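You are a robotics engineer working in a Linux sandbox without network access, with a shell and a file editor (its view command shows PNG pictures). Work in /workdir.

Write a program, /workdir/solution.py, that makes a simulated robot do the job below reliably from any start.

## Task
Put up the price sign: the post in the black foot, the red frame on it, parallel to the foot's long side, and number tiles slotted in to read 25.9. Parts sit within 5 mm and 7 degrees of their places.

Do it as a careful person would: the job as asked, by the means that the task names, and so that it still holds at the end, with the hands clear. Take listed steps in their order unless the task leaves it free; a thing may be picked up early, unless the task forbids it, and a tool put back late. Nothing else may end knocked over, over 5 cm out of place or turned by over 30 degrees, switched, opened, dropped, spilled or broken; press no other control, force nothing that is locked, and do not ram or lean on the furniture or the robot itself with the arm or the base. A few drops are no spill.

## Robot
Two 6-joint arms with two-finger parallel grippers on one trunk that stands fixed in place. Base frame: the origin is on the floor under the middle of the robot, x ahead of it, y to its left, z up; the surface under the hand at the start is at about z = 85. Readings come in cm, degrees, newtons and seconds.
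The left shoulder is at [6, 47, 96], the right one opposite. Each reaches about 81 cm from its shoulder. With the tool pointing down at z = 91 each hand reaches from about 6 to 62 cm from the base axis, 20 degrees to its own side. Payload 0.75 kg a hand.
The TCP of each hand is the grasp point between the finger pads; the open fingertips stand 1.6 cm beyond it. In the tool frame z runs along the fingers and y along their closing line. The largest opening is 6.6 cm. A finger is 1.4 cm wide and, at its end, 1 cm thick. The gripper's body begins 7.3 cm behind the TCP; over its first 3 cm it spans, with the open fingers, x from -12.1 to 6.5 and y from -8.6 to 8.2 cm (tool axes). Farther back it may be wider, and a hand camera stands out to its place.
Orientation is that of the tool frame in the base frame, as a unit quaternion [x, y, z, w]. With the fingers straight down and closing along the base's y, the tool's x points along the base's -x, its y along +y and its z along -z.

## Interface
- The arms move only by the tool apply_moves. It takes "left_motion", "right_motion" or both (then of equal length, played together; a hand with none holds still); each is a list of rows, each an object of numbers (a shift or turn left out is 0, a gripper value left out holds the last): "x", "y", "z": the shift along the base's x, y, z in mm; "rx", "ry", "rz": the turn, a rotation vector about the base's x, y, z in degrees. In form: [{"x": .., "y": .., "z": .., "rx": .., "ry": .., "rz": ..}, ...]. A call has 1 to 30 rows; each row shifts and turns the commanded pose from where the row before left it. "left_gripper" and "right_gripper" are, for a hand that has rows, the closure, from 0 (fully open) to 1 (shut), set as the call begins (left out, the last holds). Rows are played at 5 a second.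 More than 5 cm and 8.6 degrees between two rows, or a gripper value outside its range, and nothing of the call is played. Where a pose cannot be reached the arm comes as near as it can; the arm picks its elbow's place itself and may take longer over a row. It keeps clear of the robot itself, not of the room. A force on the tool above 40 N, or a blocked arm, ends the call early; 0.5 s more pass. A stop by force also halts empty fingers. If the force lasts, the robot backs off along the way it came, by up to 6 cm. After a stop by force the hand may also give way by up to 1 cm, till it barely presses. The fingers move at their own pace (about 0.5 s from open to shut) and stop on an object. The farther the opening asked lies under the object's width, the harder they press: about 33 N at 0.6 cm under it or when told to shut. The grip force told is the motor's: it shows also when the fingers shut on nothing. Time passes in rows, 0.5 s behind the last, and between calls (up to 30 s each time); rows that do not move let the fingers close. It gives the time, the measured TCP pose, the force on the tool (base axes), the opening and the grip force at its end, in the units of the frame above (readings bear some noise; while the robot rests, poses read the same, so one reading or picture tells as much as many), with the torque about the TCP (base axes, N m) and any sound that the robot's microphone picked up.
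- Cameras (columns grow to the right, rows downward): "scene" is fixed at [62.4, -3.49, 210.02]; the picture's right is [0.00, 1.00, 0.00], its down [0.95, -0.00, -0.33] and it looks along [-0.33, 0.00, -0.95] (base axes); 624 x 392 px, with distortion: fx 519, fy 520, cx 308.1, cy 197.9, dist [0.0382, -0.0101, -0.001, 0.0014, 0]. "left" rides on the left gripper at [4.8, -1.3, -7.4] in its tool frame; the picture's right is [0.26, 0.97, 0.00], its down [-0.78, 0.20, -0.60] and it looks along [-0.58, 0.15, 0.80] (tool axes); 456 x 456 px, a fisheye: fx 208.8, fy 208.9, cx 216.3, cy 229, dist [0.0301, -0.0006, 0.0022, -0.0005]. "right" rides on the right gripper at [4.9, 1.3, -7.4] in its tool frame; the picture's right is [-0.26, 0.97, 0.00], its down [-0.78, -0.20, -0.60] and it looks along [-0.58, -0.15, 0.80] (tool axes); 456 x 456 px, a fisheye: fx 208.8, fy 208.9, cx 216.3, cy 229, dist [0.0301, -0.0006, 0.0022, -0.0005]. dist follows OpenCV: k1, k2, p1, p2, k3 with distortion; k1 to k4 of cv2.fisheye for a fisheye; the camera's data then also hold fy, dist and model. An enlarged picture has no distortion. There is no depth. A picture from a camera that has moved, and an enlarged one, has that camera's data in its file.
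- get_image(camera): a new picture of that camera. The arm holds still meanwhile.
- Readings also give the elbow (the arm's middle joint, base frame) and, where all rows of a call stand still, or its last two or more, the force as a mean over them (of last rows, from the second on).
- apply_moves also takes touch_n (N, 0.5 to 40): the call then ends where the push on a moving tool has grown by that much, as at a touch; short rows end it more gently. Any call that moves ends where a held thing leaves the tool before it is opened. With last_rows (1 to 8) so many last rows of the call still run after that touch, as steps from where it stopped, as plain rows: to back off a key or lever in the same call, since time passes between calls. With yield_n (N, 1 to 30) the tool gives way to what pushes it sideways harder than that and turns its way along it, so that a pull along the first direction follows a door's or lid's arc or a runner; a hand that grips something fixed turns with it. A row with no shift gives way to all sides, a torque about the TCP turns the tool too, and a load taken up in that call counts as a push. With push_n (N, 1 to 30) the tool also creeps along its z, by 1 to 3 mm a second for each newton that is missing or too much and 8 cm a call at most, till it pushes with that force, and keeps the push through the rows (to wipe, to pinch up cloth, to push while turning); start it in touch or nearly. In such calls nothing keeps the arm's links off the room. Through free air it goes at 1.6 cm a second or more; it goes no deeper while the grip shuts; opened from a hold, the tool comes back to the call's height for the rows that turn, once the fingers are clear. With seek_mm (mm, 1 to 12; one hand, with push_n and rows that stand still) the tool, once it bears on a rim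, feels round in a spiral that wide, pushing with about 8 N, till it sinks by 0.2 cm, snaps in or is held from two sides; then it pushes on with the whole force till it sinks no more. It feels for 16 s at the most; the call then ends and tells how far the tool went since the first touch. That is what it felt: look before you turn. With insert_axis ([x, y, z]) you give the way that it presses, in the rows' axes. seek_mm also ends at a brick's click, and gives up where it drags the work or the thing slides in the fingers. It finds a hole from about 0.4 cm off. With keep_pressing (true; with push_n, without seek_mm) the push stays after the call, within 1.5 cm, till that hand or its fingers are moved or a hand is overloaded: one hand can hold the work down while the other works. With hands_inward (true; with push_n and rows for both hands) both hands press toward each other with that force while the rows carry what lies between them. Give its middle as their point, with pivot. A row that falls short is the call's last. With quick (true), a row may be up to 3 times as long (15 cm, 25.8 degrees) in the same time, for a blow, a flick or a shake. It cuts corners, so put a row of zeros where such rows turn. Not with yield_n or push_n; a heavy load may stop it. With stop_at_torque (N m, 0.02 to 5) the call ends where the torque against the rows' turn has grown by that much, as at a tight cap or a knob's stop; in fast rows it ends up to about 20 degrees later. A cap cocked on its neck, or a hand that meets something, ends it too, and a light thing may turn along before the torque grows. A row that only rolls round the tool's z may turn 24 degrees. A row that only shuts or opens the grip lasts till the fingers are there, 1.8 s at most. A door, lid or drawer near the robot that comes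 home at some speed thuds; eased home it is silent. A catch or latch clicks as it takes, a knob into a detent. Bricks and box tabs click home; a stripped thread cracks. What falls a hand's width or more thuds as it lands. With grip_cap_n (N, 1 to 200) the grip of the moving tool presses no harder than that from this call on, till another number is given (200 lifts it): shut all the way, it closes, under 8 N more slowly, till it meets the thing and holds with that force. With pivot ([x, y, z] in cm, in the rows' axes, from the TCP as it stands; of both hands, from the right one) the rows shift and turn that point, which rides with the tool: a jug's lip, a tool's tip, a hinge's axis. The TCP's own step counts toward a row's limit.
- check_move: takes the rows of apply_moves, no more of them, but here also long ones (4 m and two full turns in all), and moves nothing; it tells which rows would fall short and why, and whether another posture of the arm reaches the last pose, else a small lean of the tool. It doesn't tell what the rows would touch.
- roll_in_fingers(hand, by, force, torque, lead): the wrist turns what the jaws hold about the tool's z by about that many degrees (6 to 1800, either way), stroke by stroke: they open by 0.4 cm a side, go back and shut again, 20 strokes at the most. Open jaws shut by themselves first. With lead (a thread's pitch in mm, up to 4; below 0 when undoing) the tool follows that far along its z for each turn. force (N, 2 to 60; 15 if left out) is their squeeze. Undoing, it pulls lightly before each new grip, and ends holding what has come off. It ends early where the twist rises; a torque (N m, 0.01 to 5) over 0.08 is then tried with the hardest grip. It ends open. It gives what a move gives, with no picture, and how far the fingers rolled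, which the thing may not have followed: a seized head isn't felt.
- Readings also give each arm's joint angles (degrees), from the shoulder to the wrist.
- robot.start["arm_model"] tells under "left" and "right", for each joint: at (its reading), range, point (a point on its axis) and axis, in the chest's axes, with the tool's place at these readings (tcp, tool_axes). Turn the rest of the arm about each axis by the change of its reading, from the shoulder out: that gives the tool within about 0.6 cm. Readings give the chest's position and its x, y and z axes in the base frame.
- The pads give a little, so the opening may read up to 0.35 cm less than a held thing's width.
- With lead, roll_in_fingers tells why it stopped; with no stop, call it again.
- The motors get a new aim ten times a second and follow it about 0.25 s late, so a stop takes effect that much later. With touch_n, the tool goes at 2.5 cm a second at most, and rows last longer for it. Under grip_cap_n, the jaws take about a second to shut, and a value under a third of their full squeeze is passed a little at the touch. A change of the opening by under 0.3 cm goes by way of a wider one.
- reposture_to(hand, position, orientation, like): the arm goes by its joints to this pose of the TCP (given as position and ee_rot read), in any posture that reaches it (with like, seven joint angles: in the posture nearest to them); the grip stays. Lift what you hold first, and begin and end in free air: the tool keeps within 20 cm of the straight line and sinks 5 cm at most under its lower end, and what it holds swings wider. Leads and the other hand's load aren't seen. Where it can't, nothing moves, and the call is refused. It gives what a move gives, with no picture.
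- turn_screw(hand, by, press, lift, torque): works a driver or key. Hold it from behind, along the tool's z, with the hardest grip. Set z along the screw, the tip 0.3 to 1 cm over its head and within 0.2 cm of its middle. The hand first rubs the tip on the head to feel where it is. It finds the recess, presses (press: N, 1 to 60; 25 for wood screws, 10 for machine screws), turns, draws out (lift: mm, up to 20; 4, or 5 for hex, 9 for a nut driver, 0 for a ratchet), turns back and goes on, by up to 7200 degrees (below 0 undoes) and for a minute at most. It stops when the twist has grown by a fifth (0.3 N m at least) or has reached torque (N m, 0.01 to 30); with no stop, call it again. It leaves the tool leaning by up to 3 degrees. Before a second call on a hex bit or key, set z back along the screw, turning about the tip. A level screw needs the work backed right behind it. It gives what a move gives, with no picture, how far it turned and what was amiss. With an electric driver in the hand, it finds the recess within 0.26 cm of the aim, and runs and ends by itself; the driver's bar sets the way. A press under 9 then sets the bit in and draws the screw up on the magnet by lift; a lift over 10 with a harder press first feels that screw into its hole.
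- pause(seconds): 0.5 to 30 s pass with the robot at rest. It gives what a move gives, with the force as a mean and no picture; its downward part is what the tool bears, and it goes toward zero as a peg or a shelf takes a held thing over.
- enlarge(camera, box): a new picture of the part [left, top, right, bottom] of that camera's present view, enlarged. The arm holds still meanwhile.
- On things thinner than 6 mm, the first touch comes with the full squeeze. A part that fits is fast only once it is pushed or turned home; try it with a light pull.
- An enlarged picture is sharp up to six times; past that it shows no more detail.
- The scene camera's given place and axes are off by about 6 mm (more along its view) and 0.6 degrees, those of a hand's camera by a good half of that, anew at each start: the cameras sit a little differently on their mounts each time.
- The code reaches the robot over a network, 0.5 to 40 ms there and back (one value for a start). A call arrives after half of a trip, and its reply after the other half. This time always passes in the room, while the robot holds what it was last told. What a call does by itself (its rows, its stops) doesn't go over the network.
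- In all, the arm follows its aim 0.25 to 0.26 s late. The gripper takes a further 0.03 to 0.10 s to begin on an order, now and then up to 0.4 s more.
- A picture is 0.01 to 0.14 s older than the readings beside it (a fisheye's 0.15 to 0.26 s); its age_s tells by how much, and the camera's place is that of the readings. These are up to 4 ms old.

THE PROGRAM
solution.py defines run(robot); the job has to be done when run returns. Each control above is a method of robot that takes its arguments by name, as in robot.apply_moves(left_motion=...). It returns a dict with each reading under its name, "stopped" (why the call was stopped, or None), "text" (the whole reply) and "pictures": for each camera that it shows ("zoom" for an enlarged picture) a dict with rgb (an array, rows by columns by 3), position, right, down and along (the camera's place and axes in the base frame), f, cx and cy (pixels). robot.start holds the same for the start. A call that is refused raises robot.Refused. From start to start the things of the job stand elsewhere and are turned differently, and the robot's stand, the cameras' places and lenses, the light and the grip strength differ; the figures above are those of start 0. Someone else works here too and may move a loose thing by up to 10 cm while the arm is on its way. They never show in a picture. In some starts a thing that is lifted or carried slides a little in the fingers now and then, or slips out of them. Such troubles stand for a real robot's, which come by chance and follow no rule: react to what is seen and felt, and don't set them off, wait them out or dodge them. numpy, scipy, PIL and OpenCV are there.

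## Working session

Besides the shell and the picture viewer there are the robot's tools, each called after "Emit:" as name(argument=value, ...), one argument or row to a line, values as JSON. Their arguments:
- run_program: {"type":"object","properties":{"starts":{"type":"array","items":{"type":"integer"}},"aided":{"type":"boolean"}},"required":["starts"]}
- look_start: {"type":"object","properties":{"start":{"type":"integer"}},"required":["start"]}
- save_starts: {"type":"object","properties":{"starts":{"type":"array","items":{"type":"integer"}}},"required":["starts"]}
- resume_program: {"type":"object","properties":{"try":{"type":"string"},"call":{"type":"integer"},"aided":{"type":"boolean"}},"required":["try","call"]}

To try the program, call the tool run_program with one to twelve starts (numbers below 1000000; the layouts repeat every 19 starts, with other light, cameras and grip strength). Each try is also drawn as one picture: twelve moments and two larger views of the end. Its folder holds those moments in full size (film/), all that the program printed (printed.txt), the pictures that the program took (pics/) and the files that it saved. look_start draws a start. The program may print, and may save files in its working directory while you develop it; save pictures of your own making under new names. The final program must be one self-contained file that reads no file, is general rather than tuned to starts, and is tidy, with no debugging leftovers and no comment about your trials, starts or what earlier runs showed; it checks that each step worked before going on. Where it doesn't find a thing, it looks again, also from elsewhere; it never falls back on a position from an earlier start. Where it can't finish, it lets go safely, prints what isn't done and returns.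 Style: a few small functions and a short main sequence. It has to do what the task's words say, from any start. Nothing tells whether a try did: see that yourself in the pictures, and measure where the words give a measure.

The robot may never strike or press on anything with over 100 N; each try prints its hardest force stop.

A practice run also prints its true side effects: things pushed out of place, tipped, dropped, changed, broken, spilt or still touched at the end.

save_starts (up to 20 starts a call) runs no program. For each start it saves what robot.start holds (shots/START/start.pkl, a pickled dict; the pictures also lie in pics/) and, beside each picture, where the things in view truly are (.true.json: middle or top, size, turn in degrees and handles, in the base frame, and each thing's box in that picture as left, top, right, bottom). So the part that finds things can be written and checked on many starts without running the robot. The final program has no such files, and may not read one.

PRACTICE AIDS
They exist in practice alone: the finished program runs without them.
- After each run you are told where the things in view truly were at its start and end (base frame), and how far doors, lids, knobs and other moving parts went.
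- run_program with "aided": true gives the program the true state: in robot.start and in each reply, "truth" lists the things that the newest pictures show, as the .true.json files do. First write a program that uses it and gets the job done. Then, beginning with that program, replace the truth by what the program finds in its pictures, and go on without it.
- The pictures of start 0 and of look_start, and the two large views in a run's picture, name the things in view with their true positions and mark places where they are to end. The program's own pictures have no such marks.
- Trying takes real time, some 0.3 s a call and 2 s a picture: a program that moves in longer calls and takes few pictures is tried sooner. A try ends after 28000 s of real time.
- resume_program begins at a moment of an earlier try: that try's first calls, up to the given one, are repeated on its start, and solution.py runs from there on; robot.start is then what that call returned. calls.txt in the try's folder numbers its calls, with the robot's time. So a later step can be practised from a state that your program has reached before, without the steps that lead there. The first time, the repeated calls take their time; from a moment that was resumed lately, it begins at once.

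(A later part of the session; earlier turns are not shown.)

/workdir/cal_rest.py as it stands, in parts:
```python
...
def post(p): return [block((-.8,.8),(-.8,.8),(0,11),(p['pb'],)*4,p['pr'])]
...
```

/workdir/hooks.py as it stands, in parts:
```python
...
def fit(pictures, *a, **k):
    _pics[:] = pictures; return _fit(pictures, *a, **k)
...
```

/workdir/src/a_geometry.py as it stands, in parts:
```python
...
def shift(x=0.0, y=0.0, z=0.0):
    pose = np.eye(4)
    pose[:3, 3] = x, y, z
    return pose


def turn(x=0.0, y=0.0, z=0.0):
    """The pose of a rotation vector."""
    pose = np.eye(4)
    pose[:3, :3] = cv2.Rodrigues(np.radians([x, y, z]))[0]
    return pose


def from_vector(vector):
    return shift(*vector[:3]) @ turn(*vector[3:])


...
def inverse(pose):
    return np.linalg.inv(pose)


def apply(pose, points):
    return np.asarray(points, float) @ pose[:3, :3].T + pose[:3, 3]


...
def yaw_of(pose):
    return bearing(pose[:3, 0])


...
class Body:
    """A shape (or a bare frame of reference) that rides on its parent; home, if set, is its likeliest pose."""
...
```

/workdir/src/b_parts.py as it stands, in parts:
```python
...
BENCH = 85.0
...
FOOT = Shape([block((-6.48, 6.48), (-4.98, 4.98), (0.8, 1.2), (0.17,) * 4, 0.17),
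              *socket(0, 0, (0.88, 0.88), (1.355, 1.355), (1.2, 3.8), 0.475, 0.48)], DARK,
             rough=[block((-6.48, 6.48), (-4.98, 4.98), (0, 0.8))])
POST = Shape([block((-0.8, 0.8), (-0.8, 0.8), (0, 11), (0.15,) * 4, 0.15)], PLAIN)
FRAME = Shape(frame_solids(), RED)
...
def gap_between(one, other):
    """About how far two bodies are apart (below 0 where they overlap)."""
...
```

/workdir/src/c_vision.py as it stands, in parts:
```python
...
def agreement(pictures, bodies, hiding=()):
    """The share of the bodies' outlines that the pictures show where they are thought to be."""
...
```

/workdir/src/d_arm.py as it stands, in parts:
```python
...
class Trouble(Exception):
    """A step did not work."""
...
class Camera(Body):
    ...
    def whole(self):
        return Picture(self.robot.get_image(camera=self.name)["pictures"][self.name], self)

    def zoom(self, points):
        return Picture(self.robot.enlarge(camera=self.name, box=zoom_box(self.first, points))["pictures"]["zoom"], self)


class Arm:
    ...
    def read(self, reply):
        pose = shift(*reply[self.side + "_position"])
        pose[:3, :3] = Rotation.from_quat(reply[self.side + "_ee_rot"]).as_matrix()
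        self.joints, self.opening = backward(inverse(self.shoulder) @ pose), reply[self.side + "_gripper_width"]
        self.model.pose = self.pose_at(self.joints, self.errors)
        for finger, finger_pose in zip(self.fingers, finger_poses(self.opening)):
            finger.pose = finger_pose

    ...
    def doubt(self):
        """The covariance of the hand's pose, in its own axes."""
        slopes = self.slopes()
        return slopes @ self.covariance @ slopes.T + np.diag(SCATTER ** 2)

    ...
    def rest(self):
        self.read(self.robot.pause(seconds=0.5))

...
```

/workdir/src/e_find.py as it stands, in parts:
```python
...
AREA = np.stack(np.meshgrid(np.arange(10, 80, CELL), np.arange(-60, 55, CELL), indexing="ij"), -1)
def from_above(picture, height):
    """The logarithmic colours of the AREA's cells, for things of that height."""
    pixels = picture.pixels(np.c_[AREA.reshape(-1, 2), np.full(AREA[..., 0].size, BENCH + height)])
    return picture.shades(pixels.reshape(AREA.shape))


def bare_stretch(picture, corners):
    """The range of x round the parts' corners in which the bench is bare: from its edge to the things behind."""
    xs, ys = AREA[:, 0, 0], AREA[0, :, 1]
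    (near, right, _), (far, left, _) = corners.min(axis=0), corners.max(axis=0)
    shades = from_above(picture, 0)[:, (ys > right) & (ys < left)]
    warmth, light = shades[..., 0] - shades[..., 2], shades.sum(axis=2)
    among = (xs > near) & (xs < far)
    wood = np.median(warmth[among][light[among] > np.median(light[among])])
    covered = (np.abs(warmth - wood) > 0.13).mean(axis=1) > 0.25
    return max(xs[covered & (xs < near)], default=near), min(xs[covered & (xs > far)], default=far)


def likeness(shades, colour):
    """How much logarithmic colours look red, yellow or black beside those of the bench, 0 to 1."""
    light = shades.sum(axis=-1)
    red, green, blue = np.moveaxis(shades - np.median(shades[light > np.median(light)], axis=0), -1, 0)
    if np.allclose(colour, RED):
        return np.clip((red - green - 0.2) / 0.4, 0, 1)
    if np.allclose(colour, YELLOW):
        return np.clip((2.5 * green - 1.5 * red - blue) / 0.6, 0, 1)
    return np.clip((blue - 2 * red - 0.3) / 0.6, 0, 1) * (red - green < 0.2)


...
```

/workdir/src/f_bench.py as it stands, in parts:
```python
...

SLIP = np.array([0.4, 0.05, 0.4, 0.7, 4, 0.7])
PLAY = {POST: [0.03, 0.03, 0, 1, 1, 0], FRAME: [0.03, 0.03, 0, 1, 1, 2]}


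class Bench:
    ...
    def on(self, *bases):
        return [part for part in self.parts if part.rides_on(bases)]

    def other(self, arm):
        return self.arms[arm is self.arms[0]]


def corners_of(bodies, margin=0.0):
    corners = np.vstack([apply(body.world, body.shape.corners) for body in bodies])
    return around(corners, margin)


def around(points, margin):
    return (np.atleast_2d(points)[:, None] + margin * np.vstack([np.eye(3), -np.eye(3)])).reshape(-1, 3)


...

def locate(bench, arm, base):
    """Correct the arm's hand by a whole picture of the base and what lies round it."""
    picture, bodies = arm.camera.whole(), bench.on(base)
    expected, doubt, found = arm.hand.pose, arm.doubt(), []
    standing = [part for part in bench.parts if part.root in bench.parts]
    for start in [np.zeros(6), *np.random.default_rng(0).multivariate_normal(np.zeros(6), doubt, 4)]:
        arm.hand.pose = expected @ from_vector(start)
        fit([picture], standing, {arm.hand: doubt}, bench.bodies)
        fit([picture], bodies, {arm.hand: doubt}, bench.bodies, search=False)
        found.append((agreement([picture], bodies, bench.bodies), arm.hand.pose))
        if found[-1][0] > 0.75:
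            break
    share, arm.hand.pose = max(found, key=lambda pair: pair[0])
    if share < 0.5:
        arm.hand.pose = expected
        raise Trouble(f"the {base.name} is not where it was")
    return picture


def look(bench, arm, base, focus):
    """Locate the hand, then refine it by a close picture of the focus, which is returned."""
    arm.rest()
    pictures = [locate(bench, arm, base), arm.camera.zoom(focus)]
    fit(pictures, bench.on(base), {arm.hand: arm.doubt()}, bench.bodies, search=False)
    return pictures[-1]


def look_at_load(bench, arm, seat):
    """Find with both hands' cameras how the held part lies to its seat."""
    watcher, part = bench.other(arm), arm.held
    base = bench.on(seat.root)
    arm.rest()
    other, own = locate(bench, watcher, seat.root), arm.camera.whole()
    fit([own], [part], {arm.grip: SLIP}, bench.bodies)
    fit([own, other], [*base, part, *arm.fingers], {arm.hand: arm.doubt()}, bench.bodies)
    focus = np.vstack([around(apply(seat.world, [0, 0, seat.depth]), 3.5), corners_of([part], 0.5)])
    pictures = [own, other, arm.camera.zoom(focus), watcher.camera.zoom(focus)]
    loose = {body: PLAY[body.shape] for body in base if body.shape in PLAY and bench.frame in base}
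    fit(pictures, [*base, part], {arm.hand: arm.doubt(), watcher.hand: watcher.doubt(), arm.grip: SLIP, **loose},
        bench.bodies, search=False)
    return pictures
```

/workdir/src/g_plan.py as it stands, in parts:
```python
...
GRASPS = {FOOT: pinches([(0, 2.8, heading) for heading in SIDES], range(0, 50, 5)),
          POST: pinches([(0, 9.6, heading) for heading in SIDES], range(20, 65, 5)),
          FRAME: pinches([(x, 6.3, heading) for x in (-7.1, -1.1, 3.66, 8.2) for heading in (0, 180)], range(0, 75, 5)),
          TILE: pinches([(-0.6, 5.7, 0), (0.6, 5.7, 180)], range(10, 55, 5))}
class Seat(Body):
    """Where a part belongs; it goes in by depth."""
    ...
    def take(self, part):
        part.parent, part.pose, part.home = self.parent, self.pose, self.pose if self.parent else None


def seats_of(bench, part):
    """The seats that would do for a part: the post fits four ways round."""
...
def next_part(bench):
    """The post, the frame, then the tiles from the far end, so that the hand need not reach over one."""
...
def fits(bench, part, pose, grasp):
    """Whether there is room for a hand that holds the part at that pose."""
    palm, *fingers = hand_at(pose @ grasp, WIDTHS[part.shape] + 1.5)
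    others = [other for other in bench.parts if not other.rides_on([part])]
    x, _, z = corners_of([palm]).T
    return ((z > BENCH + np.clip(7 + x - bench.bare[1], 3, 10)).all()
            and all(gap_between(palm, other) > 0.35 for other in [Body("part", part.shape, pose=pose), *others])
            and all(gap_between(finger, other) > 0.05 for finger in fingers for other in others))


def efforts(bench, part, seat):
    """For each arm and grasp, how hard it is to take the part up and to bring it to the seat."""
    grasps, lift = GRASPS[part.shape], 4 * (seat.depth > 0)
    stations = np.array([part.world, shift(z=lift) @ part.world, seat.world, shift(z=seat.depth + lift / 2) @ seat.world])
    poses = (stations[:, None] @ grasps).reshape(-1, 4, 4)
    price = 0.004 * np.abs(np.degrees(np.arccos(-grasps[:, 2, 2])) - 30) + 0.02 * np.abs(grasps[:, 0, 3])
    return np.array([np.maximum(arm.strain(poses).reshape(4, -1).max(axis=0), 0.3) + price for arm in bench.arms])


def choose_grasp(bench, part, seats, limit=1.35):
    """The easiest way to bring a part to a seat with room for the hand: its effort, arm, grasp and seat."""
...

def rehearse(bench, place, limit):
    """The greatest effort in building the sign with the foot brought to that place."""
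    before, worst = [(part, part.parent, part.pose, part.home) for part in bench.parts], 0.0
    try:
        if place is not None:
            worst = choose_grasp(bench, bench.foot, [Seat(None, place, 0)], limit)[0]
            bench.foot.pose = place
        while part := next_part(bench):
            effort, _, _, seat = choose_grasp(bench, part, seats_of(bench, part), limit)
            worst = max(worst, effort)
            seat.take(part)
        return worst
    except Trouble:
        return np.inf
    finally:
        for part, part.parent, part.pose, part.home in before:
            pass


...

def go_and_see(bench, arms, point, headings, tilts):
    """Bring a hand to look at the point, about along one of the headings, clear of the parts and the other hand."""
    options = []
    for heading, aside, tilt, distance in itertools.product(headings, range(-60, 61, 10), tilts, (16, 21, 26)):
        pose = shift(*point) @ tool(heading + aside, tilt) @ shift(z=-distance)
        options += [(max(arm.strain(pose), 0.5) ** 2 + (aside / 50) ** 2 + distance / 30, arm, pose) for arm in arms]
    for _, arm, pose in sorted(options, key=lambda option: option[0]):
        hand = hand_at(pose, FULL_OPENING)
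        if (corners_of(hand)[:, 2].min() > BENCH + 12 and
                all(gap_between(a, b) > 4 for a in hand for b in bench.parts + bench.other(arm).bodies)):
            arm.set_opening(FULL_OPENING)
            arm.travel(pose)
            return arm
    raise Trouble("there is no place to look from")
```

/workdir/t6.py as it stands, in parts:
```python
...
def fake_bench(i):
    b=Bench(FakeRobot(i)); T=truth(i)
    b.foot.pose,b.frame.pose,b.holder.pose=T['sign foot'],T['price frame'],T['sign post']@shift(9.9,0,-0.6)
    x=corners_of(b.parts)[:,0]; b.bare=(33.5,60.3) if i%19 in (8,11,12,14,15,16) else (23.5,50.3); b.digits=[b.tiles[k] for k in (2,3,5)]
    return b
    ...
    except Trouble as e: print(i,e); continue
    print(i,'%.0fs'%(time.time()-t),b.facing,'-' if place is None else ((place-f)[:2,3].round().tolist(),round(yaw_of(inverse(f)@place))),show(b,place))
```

```bash
cd /workdir; grep -v " look \| opening\|hands" runs/022_start0/log.txt | cut -c1-190 | tail -n +8; echo; tail -n 12 runs/022_start1/log.txt | cut -c1-200
```

```text
[33 58s] yen 0.00
[37 66s] GRASP post right [0.00 0.00 9.60] heading 90 tilt 35 strain 0.00
[43 80s]   down right calls 1 [ 0.01 -0.06 -0.14] 0.07
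[47 86s]   down right calls 1 [-0.02 -0.05  0.13] 0.07
[52 103s]   see left aside 9 tilt 40 dist 26 strain 0.89
[57 104s] load post o10 off [-0.27 -0.11  3.52 -0.35  2.29  0.84] grip [ 0.13  0.00  0.04 -0.47  0.15  0.14] true-est [ 0.08  0.15 -0.01] yaw 0 tilts 2 0
[59 112s]   down right calls 2 [-0.09  0.04 -0.32] 0.14
[64 113s] load post o11 off [-0.17  0.07  2.01 -0.47  0.23  0.26] grip [ 0.08 -0.01  0.11 -0.43  0.10  0.08] true-est [-0.01  0.15 -0.01] yaw 1 tilts 1 0
[68 126s]   down right calls 4 [ 0.00 -0.02  0.03] 0.03
[73 127s] load post o12 off [-0.03 -0.09  0.59  0.04 -0.70  0.10] grip [ 0.10 -0.00  0.07 -0.45 -0.41 -0.02] true-est [-0.01  0.00 -0.19] yaw 1 tilts 1 0
[75 135s]   down right calls 2 [-0.04  0.01 -0.02] 0.04
[80 136s] load post o13 off [-0.01  0.04  0.34 -0.05 -0.15  0.25] grip [ 0.09 -0.00  0.08 -0.51 -0.34 -0.11] true-est [-0.04  0.07 -0.14] yaw 1 tilts 0 0
[81 141s]   step [ 0.08  0.40  2.49  0.72 -0.36  0.12] F [4.7, 4.2, 9.7]
[82 143s]   step [-0.04  0.61  1.43  0.82 -0.11  0.14] F [1.5, 2.7, 3.5]
[83 145s]   step [-0.08  0.59  0.72  0.97 -0.31  0.27] F [1.2, 2.5, 5.4]
[84 146s]   step [-0.06  0.60  0.11  1.33 -0.30  0.29] F [0.5, 0.0, 10.6]
[90 149s] load post o14 off [-0.06 -0.01 -2.54 -0.85 -0.70  0.25] grip [ 0.09  0.00  0.01 -0.10  1.19 -0.09] true-est [ 0.03 -0.03 -0.06] yaw 1 tilts 1 0
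[92 155s] GRASP frame left [-1.10  0.00  6.30] heading 0 tilt 30 strain 0.00
[99 173s]   down left calls 1 [-0.11 -0.05 -0.10] 0.12
[103 180s]   down left calls 1 [-0.12  0.07  0.01] 0.14
[108 198s]   see right aside 1 tilt 60 dist 16 strain 0.95
[113 199s] load frame o17 off [-0.29 -0.59  2.58 -2.73  1.51 -0.43] grip [ 0.02  0.01  0.12  0.59  0.23 -0.31] true-est [-0.09  0.02 -0.12] yaw 0 tilts 3 0
[117 213s]   down left calls 4 [-0.03  0.01 -0.03] 0.04
[122 214s] load frame o18 off [-0.08 -0.08  2.49 -0.13  0.38 -0.21] grip [ 0.02  0.01  0.12  0.70  0.23 -0.27] true-est [-0.03  0.04 -0.14] yaw 0 tilts 0 0
[125 227s]   down left calls 3 [ 0.04 -0.04 -0.04] 0.05
[130 228s] load frame o19 off [ 0.01 -0.09  0.25  0.53  0.13  0.03] grip [ 0.01 -0.00  0.11  0.70  0.23 -0.18] true-est [ 0.12  0.02 -0.20] yaw -0 tilts 0 0
[131 233s]   step [-0.01 -0.08  1.67  0.62  0.01 -0.03] F [0.3, -1.9, 3.4]
[132 235s]   step [-0.01 -0.08  0.63  0.67  0.03 -0.26] F [0.7, -1.7, 2.7]
[133 237s]   step [ 0.16  0.04  0.06  0.72 -0.50  0.08] F [1.7, -2.3, 7.9]
[134 239s]   step [ 0.27  0.12  0.04  1.20 -1.65  0.19] F [1.0, 0.4, 14.2]
[140 241s] load frame o20 off [-0.07 -0.13 -2.24  0.16  1.02 -0.29] grip [ 0.01 -0.00  0.11  1.05  0.84 -0.46] true-est [ 0.14  0.10 -0.11] yaw 0 tilts 0 1
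[142 249s] GRASP tile right [0.60 0.00 5.70] heading -180 tilt 50 strain 0.00
[150 273s]   down right calls 1 [-0.04 -0.11  0.15] 0.13
[154 280s]   down right calls 1 [0.07 0.02 0.11] 0.08
[159 295s]   see left aside 40 tilt 60 dist 16 strain 0.36
[164 296s] load tile o23 off [ 0.01  0.03  3.51 -1.92 -0.93  2.47] grip [ 0.11 -0.01  0.24 -1.27 -0.27 -0.57] true-est [-0.03  0.12 -0.05] yaw -0 tilts 2 0
[166 304s]   down right calls 2 [ 0.12 -0.12 -0.33] 0.20
[171 305s] load tile o24 off [ 0.11  0.10  2.12 -0.32  0.08 -0.35] grip [ 0.04 -0.01  0.02 -1.12 -0.36 -0.36] true-est [-0.00  0.02 -0.07] yaw -1 tilts 0 0
[175 319s]   down right calls 4 [-0.04  0.03  0.11] 0.06
[180 320s] load tile o25 off [-0.03 -0.05  0.37  0.16  0.02  0.05] grip [ 0.15  0.00  0.12 -0.92 -0.24 -0.35] true-est [0.02 0.08 0.08] yaw -0 tilts 0 0
[188 346s]   down right calls 8 [-0.08 -0.01  0.03] 0.08
[193 347s] load tile o26 off [ 0.12 -0.01  0.46  0.15 -0.14 -0.13] grip [ 0.09 -0.01  0.12 -0.98 -0.25 -0.25] true-est [0.01 0.07 0.10] yaw 0 tilts 1 0
[194 352s]   step [ 0.09 -0.08  4.38  0.33  0.10  0.08] F [6.7, 8.6, 3.8]
[195 354s]   step [ 0.15 -0.14  3.34  0.37  0.06  0.17] F [6.6, 8.8, 3.5]
[196 356s]   step [ 0.22 -0.22  2.38  0.27  0.08 -0.02] F [7.8, 8.1, 2.7]
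[197 357s]   step [ 0.20 -0.20  1.42  0.27  0.07 -0.00] F [1.6, 2.2, 3.6]
[198 359s]   step [ 0.23 -0.22  0.57  0.46  0.24  0.02] F [0.4, 2.7, 3.2]
[199 361s]   step [ 0.14 -0.14 -0.03  0.69  0.59 -0.24] F [1.2, 1.9, 6.3]
[200 363s]   step [-0.18 -0.04 -0.02  1.12  1.85 -0.51] F [3.6, 4.8, 11.7]
[206 365s] load tile o27 off [ 0.08 -0.05 -4.87 -0.67 -0.75  0.22] grip [ 0.24  0.00  0.17 -1.04 -0.18 -0.46] true-est [-0.05  0.01  0.21] yaw -1 tilts 1 1
[208 375s] GRASP tile right [0.60 0.00 5.70] heading -180 tilt 40 strain 0.00
[215 391s]   down right calls 1 [-0.43 -0.18  0.03] 0.46
[219 397s]   down right calls 1 [-0.09 -0.08  0.15] 0.12
[224 411s]   see left aside 41 tilt 50 dist 21 strain 0.50
[229 412s] load tile o30 off [ 0.42 -0.46  3.51 -0.27  1.43  0.85] grip [-0.02  0.10  0.22  0.27 -0.09  0.13] true-est [ 0.23  0.04 -0.01] yaw 0 tilts 1 3
[233 426s]   down right calls 4 [ 0.08 -0.05  0.01] 0.10
[238 427s] load tile o31 off [ 0.26  0.06  2.59  0.06 -0.03 -0.30] grip [-0.04  0.14  0.00  0.67  0.01  0.07] true-est [ 0.04  0.04 -0.18] yaw 1 tilts 2 3
[240 435s]   down right calls 2 [-0.17  0.07 -0.15] 0.19
[245 436s] load tile o32 off [-0.01 -0.37  2.20  0.09  0.51  0.40] grip [ 0.00  0.16 -0.05  0.37  0.10 -0.47] true-est [ 0.07  0.08 -0.19] yaw 1 tilts 2 3
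[249 450s]   down right calls 4 [ 0.07  0.01 -0.05] 0.07
[254 452s] load tile o33 off [-0.01  0.04  0.27  0.14 -0.09  0.96] grip [-0.08  0.20  0.15 -0.06  0.57 -1.48] true-est [ 0.04  0.10 -0.06] yaw -1 tilts 3 3
[255 457s]   step [-0.01 -0.03  3.94  0.01 -0.17  0.87] F [9.3, 9.8, 3.8]
[256 459s]   step [-0.07 -0.09  3.01  0.08 -0.18  1.05] F [8.1, 10.4, 3.2]
[257 460s]   step [-0.06 -0.14  2.19  0.09 -0.03  1.07] F [7.6, 9.1, 2.3]
[258 462s]   step [-0.09 -0.17  1.06  0.22 -0.02  0.97] F [7.6, 9.5, 2.9]
[259 464s]   step [-0.08 -0.25  0.12  0.20 -0.10  1.18] F [6.9, 9.4, 3.4]
[260 466s]   step [-0.22 -0.20  0.02  0.55  0.59  1.14] F [6.1, 7.6, 5.9]
[261 468s]   step [-0.25 -0.12 -0.03  1.43  1.39  1.15] F [4.9, 4.3, 9.4]
[267 470s] load tile o34 off [-0.16 -0.13 -4.13 -0.20  0.57  1.43] grip [-0.10  0.19  0.13 -0.31 -1.34 -1.57] true-est [ 0.16  0.17 -0.14] yaw -1 tilts 2 2
[273 478s] load tile o35 off [-0.10  0.02  1.42 -0.48 -1.40  1.50] grip [-0.18  0.20  0.05 -0.34  0.52 -1.51] true-est [-0.00  0.14 -0.18] yaw -1 tilts 2 1
[281 503s]   down right calls 8 [-0.06 -0.00  0.03] 0.06
[286 504s] load tile o36 off [ 0.02 -0.37  0.35  1.44  0.23 -0.12] grip [-0.08  0.20  0.05  0.16  0.53 -1.22] true-est [-0.01  0.03 -0.12] yaw -1 tilts 1 1
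[288 513s]   down right calls 2 [ 0.01  0.00 -0.14] 0.05
[293 514s] load tile o37 off [ 0.03 -0.23  0.22  1.14  0.64 -0.90] grip [-0.07  0.18  0.15  0.52  0.12 -0.78] true-est [-0.03  0.01 -0.09] yaw -1 tilts 1 1
[294 520s]   step [-0.08 -0.29  4.43  1.38  1.17 -0.72] F [7.5, 9.0, 4.7]
[295 522s]   step [-0.09 -0.37  4.45  2.04  2.10 -0.61] F [5.3, 7.0, 9.1]
[301 524s] load tile o38 off [ 0.45 -0.58  0.39  1.76  1.50 -0.30] grip [-0.05  0.15  0.11  0.39  0.27 -0.52] true-est [ 0.06  0.10 -0.08] yaw -1 tilts 1 2
[307 529s] load tile o39 off [ 0.47 -0.59  1.02  1.93  1.45 -0.39] grip [-0.10  0.17  0.14  0.56  0.37 -0.59] true-est [ 0.06  0.10 -0.11] yaw -1 tilts 1 2
[315 555s]   down right calls 8 [ 0.02 -0.02  0.12] 0.05
[320 556s] load tile o40 off [-0.09  0.13  0.31 -0.18 -0.51 -0.71] grip [ 0.07  0.16  0.25  0.96  0.18 -0.08] true-est [-0.02  0.08  0.12] yaw 1 tilts 2 1
[321 561s]   step [-0.15  0.14  4.05 -0.17 -0.36 -0.68] F [8.7, 9.8, 3.5]
[322 563s]   step [-0.16  0.14  3.01 -0.09 -0.45 -0.68] F [8.6, 8.3, 3.0]
[323 565s]   step [-0.11 -0.02  2.00 -0.03 -0.45 -0.50] F [7.8, 9.1, 2.5]
[324 567s]   step [-0.08 -0.06  0.99 -0.02 -0.46 -0.47] F [7.6, 9.9, 2.8]
[325 569s]   step [-0.05 -0.13  0.06 -0.02 -0.47 -0.44] F [7.4, 9.5, 2.4]
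[326 571s]   step [-0.22 -0.11 -0.13  0.12  0.12 -0.32] F [6.6, 8.4, 4.0]
[327 573s]   step [-0.30 -0.09 -0.15  0.65  0.91 -0.51] F [6.1, 6.6, 6.9]
[333 575s] load tile o41 off [-0.07 -0.19 -4.75 -0.80 -1.29 -0.36] grip [-0.02  0.19  0.44  0.30  0.61  0.30] true-est [0.16 0.19 0.09] yaw 0 tilts 2 1
[335 582s] GRASP tile right [0.60 0.00 5.70] heading -180 tilt 35 strain 0.00
[342 599s]   down right calls 1 [-0.29 -0.12  0.22] 0.32
[346 606s]   down right calls 1 [-0.04  0.00  0.03] 0.04
[351 621s]   see left aside 1 tilt 60 dist 16 strain 0.99
[356 622s] load tile o44 off [-0.13 -0.60  3.75 -1.65 -0.63  1.42] grip [-0.09  0.01 -0.33 -0.76  0.06  0.30] true-est [-0.03 -0.01 -0.01] yaw -0 tilts 2 0
[358 631s]   down right calls 2 [ 0.04 -0.12  0.07] 0.13
[363 632s] load tile o45 off [ 0.17  0.08  2.46  0.09 -0.32 -0.97] grip [-0.05  0.01 -0.31 -0.31  0.08  0.72] true-est [-0.03  0.03 -0.03] yaw -0 tilts 1 0
[372 662s]   down right calls 9 [-0.01  0.00 -0.00] 0.01
[377 663s] load tile o46 off [-0.06 -0.02  0.42  0.93  0.28 -0.49] grip [-0.05  0.11 -0.29  0.51 -0.09  0.58] true-est [-0.02  0.07 -0.11] yaw 0 tilts 1 0
[381 677s]   down right calls 4 [-0.01 -0.00 -0.12] 0.04
[386 678s] load tile o47 off [ 0.06 -0.09  0.21  0.73  0.16  0.71] grip [-0.04  0.17 -0.25  0.65  0.04 -0.26] true-est [-0.03  0.13 -0.01] yaw -1 tilts 0 0
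[387 684s]   step [ 0.03 -0.16  3.90  0.87  0.23  0.87] F [8.2, 8.0, 3.3]
[388 686s]   step [ 0.11 -0.23  2.93  0.87  0.22  0.90] F [6.1, 6.7, 3.0]
[389 688s]   step [ 0.08 -0.25  2.01  0.93  0.22  1.08] F [5.2, 7.0, 3.0]
[390 690s]   step [ 0.13 -0.31  1.08  0.98  0.31  1.01] F [7.4, 7.8, 3.3]
[391 692s]   step [ 0.20 -0.28  0.50  1.16  0.13  1.05] F [5.0, 5.7, 2.9]
[392 693s]   step [-0.03 -0.15 -0.11  1.40  0.71  1.00] F [2.4, 1.0, 7.8]
[398 696s] load tile o48 off [-0.03 -0.06 -4.62  0.50 -0.65  0.68] grip [-0.03  0.17 -0.12  0.82 -0.53 -0.44] true-est [ 0.03  0.09 -0.06] yaw 0 tilts 0 1

[30 58s]   see left aside 0 tilt 35 dist 16 strain 0.00
[33 59s] look left frame o06 hand [-0.50  0.32 -0.04 -0.15  0.26 -0.30] sd [0.5, 0.5, 0.4, 1.1, 1.2, 1.0] ['0.96', '0.93']
[33 59s] yen 0.49
[34 65s] GRASP foot left [0.00 0.00 2.80] heading 90 tilt 30 strain 0.00
[35 69s]   opening left 4.90 -> 4.94
[39 76s] look left foot o07 hand [-0.04 -0.13  0.12 -0.02  0.20  0.44] sd [0.4, 0.4, 0.4, 0.7, 0.7, 0.7] ['0.76', '1.00']
[40 82s]   down left calls 1 [ 0.33  0.32 -0.08] 0.46
[43 82s] look left foot o08 hand [ 0.13 -0.17 -0.14 -0.11 -0.26 -0.17] sd [0.4, 0.4, 0.4, 0.7, 0.7, 0.7] ['0.83', '0.94']
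[44 88s]   down left calls 1 [-0.05  0.03 -0.08] 0.06
[45 89s]   opening left 0.00 -> 2.77
[47 95s] STOPPED stopped in row 11 (left hand): the force on the tool passed its limit at 40 N (the readings are from after the stop); the commanded pose is now the measured one
[47 95s] TROUBLE the left arm stopped: stopped in row 11 (left hand): the force on the tool passed its limit at 40 N (the readings are from after the stop); the commanded pose is now the measured one
```

```bash
cd /workdir; python - <<'EOF'
import cv2,numpy as np,glob
ims=[cv2.imread(glob.glob(f'runs/022_start0/o{n}*.jpg')[0]) for n in (30,36,46)]
cv2.imwrite('tmp/m.png',cv2.resize(np.vstack([i[684:] for i in ims]),None,fx=0.75,fy=0.75,interpolation=cv2.INTER_AREA))
EOF
grep -A1 "o30\|o36\|o46" runs/022_start0/log.txt | grep hands
```

```text
[229 412s]      hands [-0.07  0.12 -0.04  0.04  0.30  0.25] [0.03 0.11 0.07 0.03 0.14 0.01] 0.98/0.62 0.76/0.55 0.84/0.55 0.36/0.38
[286 504s]      hands [-0.05 -0.10  0.02 -0.58  0.13 -0.36] [ 0.23  0.03  0.10 -0.07  0.52  0.05] 0.92/0.63 0.79/0.67 0.70/0.56 0.88/0.92
[377 663s]      hands [-0.11 -0.10  0.14 -0.55  0.26  0.17] [ 0.08  0.01 -0.19 -0.32 -0.31 -0.49] 0.90/0.62 0.80/0.78 0.76/0.64 0.86/0.91
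```

View /workdir/tmp/m.png

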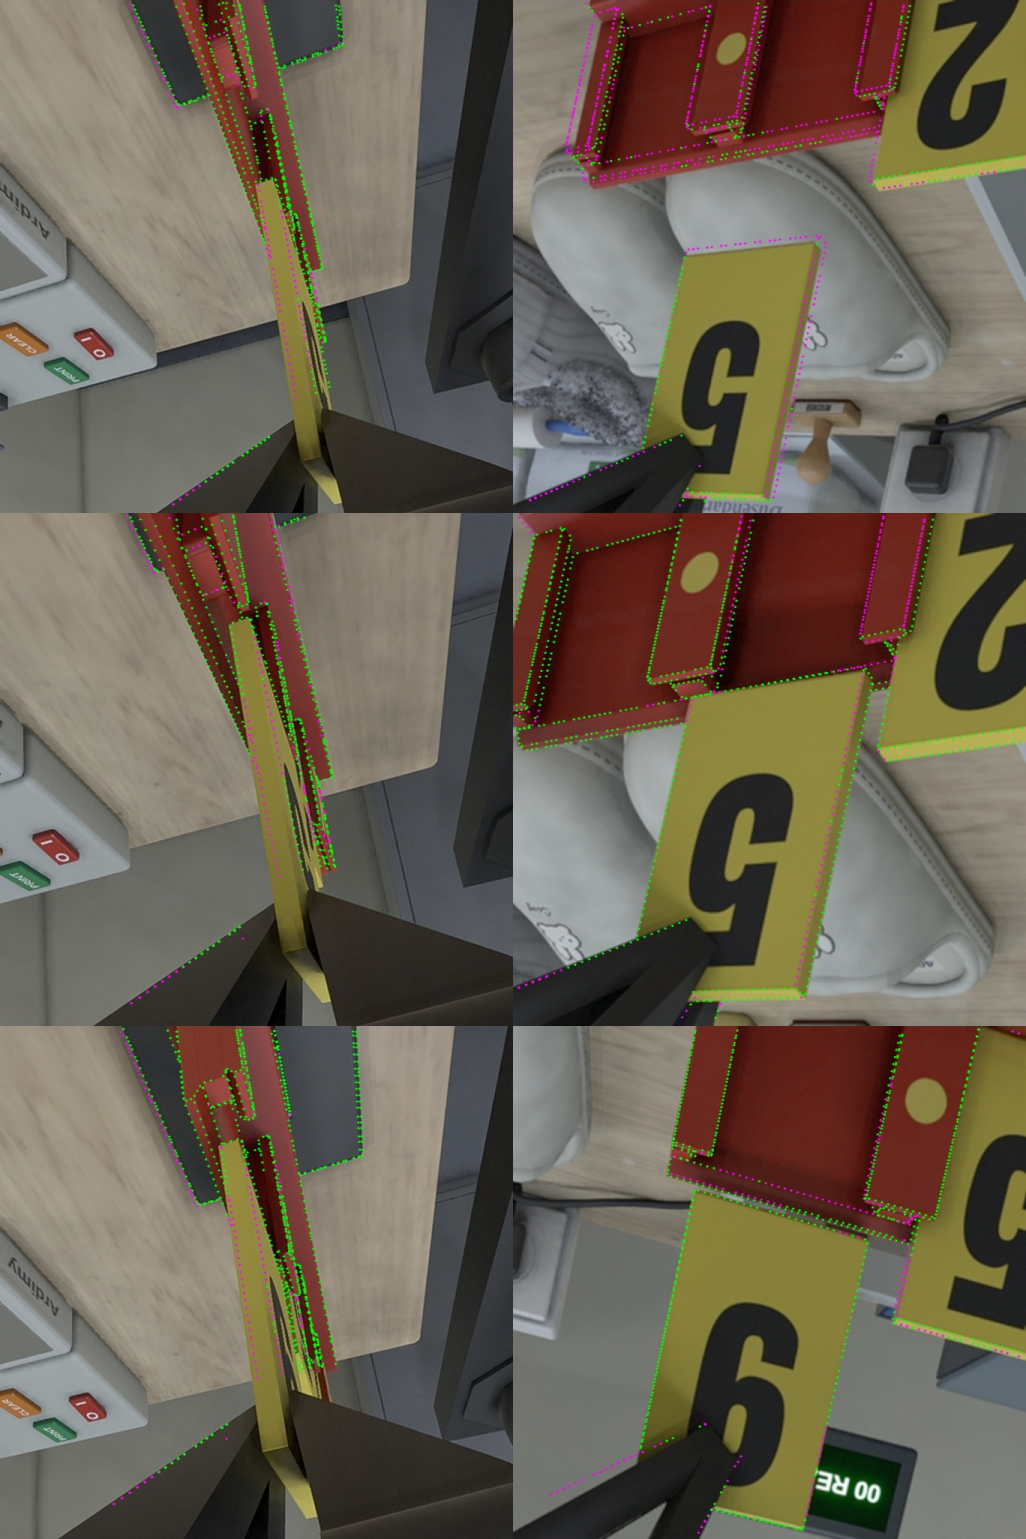

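```bash
cd /workdir; cat > solution.py <<'EOF'
def run(robot):
    def show(t,r): print(t,r['left_position'],r['left_force'],r['left_moment'],r['left_gripper_width'],r['stopped'])
    show('start',robot.pause(seconds=0.5))
    for k in range(4): show('up',robot.apply_moves(left_motion=[{"z":4}]*4+[{"x":0}]*3))
    for k in range(2): show('up fast',robot.apply_moves(left_motion=[{"z":15}]*4+[{"x":0}]*3))
    for k in range(4): show('down',robot.apply_moves(left_motion=[{"z":-10}]*4+[{"x":0}]*3))
EOF
```

```text
(no output)
```

Emit:
resume_program(
  try="022_start1",
  call=45,
)

```text
start 1: the program ran to its end; ended at 109 s after 11 calls; force stops 0; side effects: sign foot is still touched; sign foot does not stay where it was left; picture: runs/023_start1/film.png
truly, at the start (base frame, cm): sign foot middle [39.3, -0.8, 86.9], turned 47.0 degrees; sign post middle [31.0, -16.5, 91.1], turned -85.0 degrees; price frame middle [39.1, 18.7, 88.8], turned -80.0 degrees; number two tile middle [29.6, -34.7, 88.9], turned -85.0 degrees; number five tile middle [34.2, -21.9, 88.9], turned -85.0 degrees; number nine tile middle [35.2, -34.2, 88.9], turned -85.0 degrees; number eight tile middle [28.6, -22.3, 88.9], turned -85.0 degrees; number four tile middle [34.7, -28.0, 88.9], turned -85.0 degrees; number one tile middle [29.1, -28.5, 88.9], turned -85.0 degrees; tile holder middle [31.8, -26.3, 86.2], turned -85.0 degrees; power switch middle [52.7, 20.5, 90.0], turned to 10.0 degrees (shut -10.0, open 10.0); clear key middle [57.5, 18.0, 89.9], slid to -0.0 (shut 0.0, open 0.3); print key middle [57.5, 23.0, 89.9], slid to -0.0 (shut 0.0, open 0.3); right-foot cream plush mule middle [67.0, -17.6, 88.8], turned -87.0 degrees; left bench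 drawer middle [42.2, -21.2, 69.1], slid to 0.0 (shut 0.0, open 38.0); left-foot cream plush mule middle [67.0, -29.9, 88.7], turned -93.0 degrees
truly, at the end (base frame, cm): sign foot middle [38.9, -0.2, 87.4], turned 46.0 degrees; sign post middle [31.0, -16.5, 91.1], turned -85.0 degrees; price frame middle [39.1, 18.7, 88.8], turned -80.0 degrees; number two tile middle [29.6, -34.7, 88.9], turned -85.0 degrees; number five tile middle [34.2, -21.9, 88.9], turned -85.0 degrees; number nine tile middle [35.2, -34.2, 88.9], turned -85.0 degrees; number eight tile middle [28.6, -22.3, 88.9], turned -85.0 degrees; power switch middle [52.7, 20.5, 90.0], turned to 10.0 degrees (shut -10.0, open 10.0); clear key middle [57.5, 18.0, 89.9], slid to -0.0 (shut 0.0, open 0.3); tile holder middle [31.8, -26.3, 86.2], turned -85.0 degrees; number four tile middle [34.7, -28.0, 88.9], turned -85.0 degrees; left bench drawer middle [42.2, -21.2, 69.1], slid to 0.0 (shut 0.0, open 38.0); print key middle [57.5, 23.0, 89.9], slid to -0.0 (shut 0.0, open 0.3); number one tile middle [29.1, -28.5, 88.9], turned -85.0 degrees; price station middle [66.5, 11.5, 95.7], turned -90.0 degrees; right-foot cream plush mule middle [67.0, -17.6, 88.8], turned -87.0 degrees
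truly, parts that move: power switch turns from -10 (shut) to 10 (open) degrees: 10 at the start, 10 to 10 on the way, 10 at the end; clear key slides from 0 (shut) to 3 (open) mm: -0 at the start, -0 to -0 on the way, -0 at the end; print key slides from 0 (shut) to 3 (open) mm: -0 at the start, -0 to -0 on the way, -0 at the end; left bench drawer slides from 0 (shut) to 380 (open) mm: 0 at the start, 0 to 0 on the way, 0 at the end
start [38.77, -1.14, 88.89] [-1.0, 1.3, 4.7] [0.06, 0.11, 0.05] 2.8 None
up [38.65, -0.86, 88.9] [0.6, -1.4, -6.0] [-0.38, -0.25, -0.03] 2.8 None
up [38.38, -0.47, 88.99] [-0.5, -0.3, -11.4] [-0.36, -0.1, 0.04] 2.8 None
up [38.31, -0.27, 89.47] [-1.2, -0.9, -15.1] [-0.15, -0.09, 0.02] 2.8 None
up [38.35, -0.29, 90.3] [3.8, -6.3, -17.5] [-0.12, -0.1, 0.01] 2.8 None
up fast [38.66, -0.82, 94.43] [11.4, -18.7, -20.6] [-0.12, -0.12, 0.03] 2.8 None
up fast [39.05, -1.43, 101.33] [8.1, -13.0, -15.5] [-0.15, -0.09, 0.05] 2.8 None
down [38.93, -1.32, 97.22] [19.7, -30.3, -12.5] [0.14, 0.11, -0.04] 2.8 None
down [38.68, -0.92, 93.69] [16.7, -26.8, -15.5] [0.13, 0.09, -0.05] 2.8 None
down [38.54, -0.63, 91.17] [9.2, -14.1, -12.9] [0.14, 0.1, -0.03] 2.8 None
down [38.46, -0.57, 89.45] [1.1, -0.1, -6.2] [0.16, 0.12, 0.0] 2.8 None
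```

```bash
cd /workdir; python - <<'EOF'
s=open('/workdir/src/e_find.py').read()
a=s.index('def bare_stretch'); b=s.index('def likeness(')
s=s[:a]+'''def bare_patch(picture, corners):
    """The least and the greatest x and y between which the bench is bare round the parts' corners."""
    low, high, shades = corners[:, :2].min(axis=0), corners[:, :2].max(axis=0), from_above(picture, 0)
    warmth, light, among = shades[..., 0] - shades[..., 2], shades.sum(axis=2), (AREA > low) & (AREA < high)
    bright = among.all(axis=2) & (light > np.median(light[among.all(axis=2)]))
    covered = np.abs(warmth - np.median(warmth[bright])) > 0.13
    for axis, places in enumerate((AREA[:, 0, 0], AREA[0, :, 1])):
        blocked = places[np.average(covered, axis=1 - axis, weights=among[..., 1 - axis]) > 0.25]
        low[axis] = max(blocked[blocked < low[axis]], default=low[axis])
        high[axis] = min(blocked[blocked > high[axis]], default=high[axis])
    return low, high


'''+s[b:]
open('/workdir/src/e_find.py','w').write(s)

s=open('/workdir/src/f_bench.py').read()
s=s.replace("bare_stretch(","bare_patch(")
s=s.replace("SLIP = np.array([0.4, 0.05, 0.4, 0.7, 4, 0.7])\nPLAY = {POST: [0.03, 0.03, 0, 1, 1, 0], FRAME: [0.03, 0.03, 0, 1, 1, 2]}\n",
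 "SLIP = [0.4, 0.015, 0.4, 0.6, 4, 0.5]  # how far a held part may have moved in the fingers\nPLAY = {POST: [0, 0, 0, 1.1, 1.1, 0], FRAME: [0, 0, 0, 1, 1, 2.5]}  # and how far a part may lean in its seat\n")
s=s.replace('''    def other(self, arm):''','''    def loose(self, base):
        """The play of the parts on a base; the post stands upright till it bears the frame."""
        return {part: PLAY[part.shape] for part in (self.post, self.frame) if self.post.root is self.frame.root is base}

    def other(self, arm):''')
a=s.index('def locate(')
s=s[:a]+'''def locate(bench, arm, base):
    """Correct the arm's hand by a whole picture of the base and what lies round it."""
    picture, bodies = arm.camera.whole(), bench.on(base)
    free = {arm.hand: arm.doubt(), **bench.loose(base)}
    standing = [part for part in bench.parts if part.root in bench.parts]
    expected, found = poses_of(free), []
    for start in [np.zeros(6), *np.random.default_rng(0).multivariate_normal(np.zeros(6), free[arm.hand], 4)]:
        restore(expected)
        arm.hand.pose = arm.hand.pose @ from_vector(start)
        fit([picture], standing, free, bench.bodies)
        fit([picture], bodies, free, bench.bodies, search=False)
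        found.append((agreement([picture], bodies, bench.bodies), poses_of(free)))
        if found[-1][0] > 0.8:
            break
    share, poses = max(found, key=lambda pair: pair[0])
    restore(poses if share > 0.5 else expected)
    if share <= 0.5:
        raise Trouble(f"the {base.name} is not where it was")
    return picture


def look(bench, arm, base, focus):
    """Locate the hand, then refine it by a close picture of the focus, which is returned."""
    arm.rest()
    pictures = [locate(bench, arm, base), arm.camera.zoom(focus)]
    fit(pictures, bench.on(base), {arm.hand: arm.doubt(), **bench.loose(base)}, bench.bodies, search=False)
    return pictures[-1]


def look_at_load(bench, arm, seat):
    """Find with both hands' cameras how the held part lies to its seat."""
    watcher, part = bench.other(arm), arm.held
    bodies = [*bench.on(seat.root), part]
    arm.rest()
    other, own = locate(bench, watcher, seat.root), arm.camera.whole()
    fit([own], [part], {arm.grip: SLIP}, bench.bodies)
    fit([own, other], bodies + arm.fingers, {arm.hand: arm.doubt()}, bench.bodies)
    focus = np.vstack([around(apply(seat.world, [0, 0, seat.depth]), 3.5), corners_of([part], 0.5)])
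    pictures = [own, other, arm.camera.zoom(focus), watcher.camera.zoom(focus)]
    free = {arm.hand: arm.doubt(), watcher.hand: watcher.doubt(), arm.grip: SLIP, **bench.loose(seat.root)}
    fit(pictures, bodies, free, bench.bodies, search=False)
    return pictures
'''
open('/workdir/src/f_bench.py','w').write(s)

s=open('/workdir/src/a_geometry.py').read()
s+='''

def poses_of(bodies):
    return {body: (body.parent, body.pose, body.home) for body in bodies}


def restore(poses):
    for body, state in poses.items():
        body.parent, body.pose, body.home = state
'''
open('/workdir/src/a_geometry.py','w').write(s)

s=open('/workdir/src/g_plan.py').read()
s=s.replace("bench.bare[1], 3, 10)","bench.bare[1][0], 3, 10)")
s=s.replace('''    grasps, lift = GRASPS[part.shape], 4 * (seat.depth > 0)
    stations = np.array([part.world, shift(z=lift) @ part.world, seat.world, shift(z=seat.depth + lift / 2) @ seat.world])
''','''    grasps = GRASPS[part.shape]
    stations = np.array([part.world, shift(z=4) @ part.world, seat.world, shift(z=seat.depth + 2) @ seat.world])
''')
a=s.index('def rehearse('); b=s.index('def go_and_see(')
s=s[:a]+'''def between(start, end, share):
    """A pose on the way from one place on the bench to another."""
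    return shift(*(share * (end - start)[:3, 3])) @ start @ turn(z=share * yaw_of(inverse(start) @ end))


def has_room(bench, part, place):
    """Whether the part can stand at the place; the foot, which is too heavy to lift, has to slide there."""
    way = [between(part.pose, place, share) for share in ((0.25, 0.5, 0.75, 1) if part is bench.foot else (1,))]
    ghosts = [Body("ghost", part.shape, pose=pose) for pose in way]
    corners = corners_of(ghosts[-1:])[:, :2]
    others = [other for other in (bench.holder, bench.foot, bench.frame) if other is not part]
    return ((corners > bench.bare[0] + 0.5) & (corners < bench.bare[1] - 1.5)).all() and all(
        gap_between(ghost, other) > (0.8 if part is bench.foot else 2.5) for ghost in ghosts for other in others)


def other_places(part, distances, angles):
    """Places to which a part might be moved first, each with a price, the cheapest first."""
    moves = {(round(distance * np.cos(heading), 1), round(distance * np.sin(heading), 1), sign * angle) for distance,
             heading, angle, sign in itertools.product(distances, np.radians(range(0, 360, 30)), angles, (-1, 1))}
    places = [(0.2 + np.hypot(x, y) / 100 + abs(angle) / 1000 + 0.25 * (part.shape is FOOT) * (
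        np.hypot(x, y) > 4.2 or abs(angle) > 26), shift(x, y) @ part.pose @ turn(z=angle)) for x, y, angle in sorted(moves)]
    return sorted(places, key=lambda option: option[0])


def rehearse(bench, moves, limit, given=None):
    """The greatest effort in building the sign after some moves on the bench; the given part is taken to be no work."""
    before, worst = poses_of(bench.parts), 0.65
    try:
        if given:
            given.pose = shift(z=-BENCH)
        for part, place in moves:
            if not has_room(bench, part, place):
                return np.inf
            worst = max(worst, choose_grasp(bench, part, [Seat(None, place, 0)], limit)[0])
            part.pose = place
        while part := next_part(bench):
            seats = seats_of(bench, part)
            effort, _, _, seat = (0, None, None, seats[0]) if part is given else choose_grasp(bench, part, seats, limit)
            worst = max(worst, effort)
            seat.take(part)
        return worst
    except Trouble:
        return np.inf
    finally:
        restore(before)


def plan_sign(bench):
    """Choose the sign's facing, and the moves of frame and foot on the bench after which the arms reach best."""
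    foot, frame = bench.foot, bench.frame
    foot_moves, frame_moves = [(0.0, [])], [(0.0, [])]
    if bench.post.root is not foot:
        foot_moves += [(price, [(foot, place)]) for price, place in other_places(foot, (0, 4, 8, 12), (0, 13, 26, 45, 65))]
    frame_moves += [(price, [(frame, place)]) for price, place in other_places(frame, (0, 12), range(0, 181, 45))]
    least, best = 2.0, None
    for (price, foot_move), bench.facing in itertools.product(foot_moves, (0, 180)):
        bound = price + 0.65 < least and rehearse(bench, foot_move, least - price, given=frame)
        for extra, frame_move in frame_moves if bound else ():
            if price + extra + bound >= least:
                break
            cost = price + extra + rehearse(bench, frame_move + foot_move, min(least - price - extra, 1.3))
            if cost < least:
                least, best = cost, (bench.facing, frame_move + foot_move)
    if best is None:
        raise Trouble("the arms cannot reach the sign")
    bench.facing, moves = best
    return moves


'''+s[b:]
open('/workdir/src/g_plan.py','w').write(s)

s=open('/workdir/t6.py').read()
s=s.replace("b.bare=(33.5,60.3) if i%19 in (8,11,12,14,15,16) else (23.5,50.3);","bb=bare_patch(b.scene.first,corners_of(b.parts)); dx=10*(i%19 in (8,11,12,14,15,16)); b.bare=np.array([23.5+dx,bb[0][1]]),np.array([50.3+dx,bb[1][1]]);")
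s=s.replace('''    if place is not None:
        e,a,g,s=choose_grasp(b,b.foot,[Seat(None,place,0)]); out.append('foot %s %.2f'%(a.side[0],e)); b.foot.pose=place
''','''    for p,pl in place:
        e,a,g,s=choose_grasp(b,p,[Seat(None,pl,0)]); out.append('MOVE %s %s %d %s %.2f'%(p.name,(pl-p.pose)[:2,3].round().astype(int).tolist(),round(yaw_of(inverse(p.pose)@pl)),a.side[0],e)); p.pose=pl
''').replace("'-' if place is None else ((place-f)[:2,3].round().tolist(),round(yaw_of(inverse(f)@place))),","'y%d'%b.bare[1][1],")
open('/workdir/t6.py','w').write(s)
EOF
(python t6.py 0 1 2 3 4 5 6 7 8 9 > tmp/a.txt & python t6.py 10 11 12 13 14 15 16 17 18 > tmp/b.txt; wait); cat tmp/a.txt tmp/b.txt | sed 's/h-180/h180/g'
```

```text
0 3s 180 y20 post r 0.32 x0 h90 t35 | frame l 0.33 x-1 h0 t30 | 2 r 0.47 x1 h180 t50 | 5 r 0.45 x1 h180 t40 | 9 r 0.34 x1 h180 t35
1 4s 180 y27 MOVE foot [0, 0] 26 l 0.30 | post r 0.30 x0 h90 t30 | frame l 0.55 x-7 h0 t55 | 2 r 0.57 x1 h180 t45 | 5 r 0.37 x1 h180 t40 | 9 r 0.32 x1 h180 t30
2 1s 180 y29 post r 0.32 x0 h90 t35 | frame l 0.52 x-7 h0 t30 | 2 r 0.61 x1 h180 t50 | 5 r 0.59 x1 h180 t40 | 9 r 0.36 x1 h180 t40
3 1s 180 y12 post r 0.30 x0 h90 t30 | frame r 0.41 x-1 h0 t50 | 9 r 0.36 x-1 h0 t40 | 5 r 0.32 x-1 h0 t30 | 2 r 0.32 x-1 h0 t30
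4 16s 180 y23 MOVE foot [-4, -2] 13 r 0.30 | post r 0.30 x0 h90 t30 | frame l 0.69 x4 h180 t45 | 2 r 0.70 x1 h180 t50 | 5 r 0.77 x1 h180 t40 | 9 r 0.66 x1 h180 t45
5 1s 0 y11 post r 0.30 x0 h90 t30 | frame r 0.51 x4 h180 t45 | 2 r 0.70 x1 h180 t50 | 5 r 0.78 x1 h180 t40 | 9 r 0.66 x1 h180 t50
6 35s 180 y31 MOVE foot [-4, -2] 0 l 0.30 | post r 0.34 x0 h90 t40 | frame l 0.89 x-7 h180 t0 | 2 r 1.00 x1 h180 t40 | 5 r 0.60 x1 h180 t40 | 9 r 0.71 x1 h180 t25
7 5s 180 y12 MOVE foot [0, -4] 26 r 0.30 | post r 0.30 x0 h90 t30 | frame r 0.54 x4 h180 t50 | 2 r 0.78 x1 h180 t50 | 5 r 0.84 x1 h180 t40 | 9 r 0.67 x1 h180 t50
8 33s 180 y38 MOVE foot [-4, 0] 0 l 0.30 | post r 0.40 x0 h90 t55 | frame l 1.05 x4 h0 t25 | 2 r 1.14 x1 h180 t50 | 5 r 1.10 x1 h180 t40 | 9 r 0.42 x1 h180 t50
9 5s 0 y29 MOVE foot [0, -4] -13 l 0.30 | post r 0.32 x0 h90 t35 | frame r 0.40 x4 h180 t35 | 2 r 0.49 x1 h180 t50 | 5 r 0.46 x1 h180 t40 | 9 r 0.34 x1 h180 t35
10 16s 180 y23 MOVE foot [0, 0] -65 l 0.30 | post r 0.32 x0 h90 t35 | frame l 0.39 x-1 h0 t40 | 2 r 0.56 x1 h180 t50 | 5 r 0.53 x1 h180 t40 | 9 r 0.34 x1 h180 t35
11 39s 0 y19 post r 0.32 x0 h90 t35 | frame l 1.02 x8 h180 t35 | 9 r 1.21 x-1 h0 t40 | 5 r 1.18 x-1 h0 t30 | 2 r 0.80 x-1 h0 t40
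12 0s 0 y7 post r 0.30 x0 h90 t30 | frame r 0.84 x8 h180 t65 | 2 r 0.38 x1 h180 t45 | 5 r 0.34 x1 h180 t35 | 9 r 0.32 x1 h180 t30
13 21s 0 y42 MOVE foot [-4, 0] 65 l 0.30 | post r 0.32 x0 h90 t35 | frame l 0.61 x-1 h0 t30 | 2 r 0.51 x1 h180 t50 | 5 r 0.45 x1 h180 t40 | 9 r 0.34 x1 h180 t35
14 the arms cannot reach the sign
15 15s 0 y35 MOVE foot [2, -4] 26 l 0.70 | post r 0.36 x0 h90 t45 | frame r 0.90 x8 h180 t50 | 2 r 0.84 x1 h180 t50 | 5 r 0.83 x1 h180 t40 | 9 r 0.40 x1 h180 t50
16 28s 180 y28 MOVE foot [-7, -4] 45 r 0.41 | post r 0.32 x0 h90 t35 | frame l 0.60 x-7 h0 t65 | 2 r 0.52 x1 h180 t50 | 5 r 0.49 x1 h180 t40 | 9 r 0.34 x1 h180 t35
17 10s 180 y16 MOVE foot [-4, -2] 13 r 0.30 | post r 0.30 x0 h90 t30 | frame l 0.75 x4 h180 t65 | 2 r 0.58 x1 h180 t50 | 5 r 0.62 x1 h180 t40 | 9 r 0.38 x1 h180 t45
18 7s 0 y33 MOVE foot [-2, -4] 0 l 0.30 | post r 0.30 x0 h90 t30 | frame l 0.67 x4 h180 t65 | 2 r 0.60 x1 h180 t50 | 5 r 0.65 x1 h180 t40 | 9 r 0.43 x1 h180 t45
```

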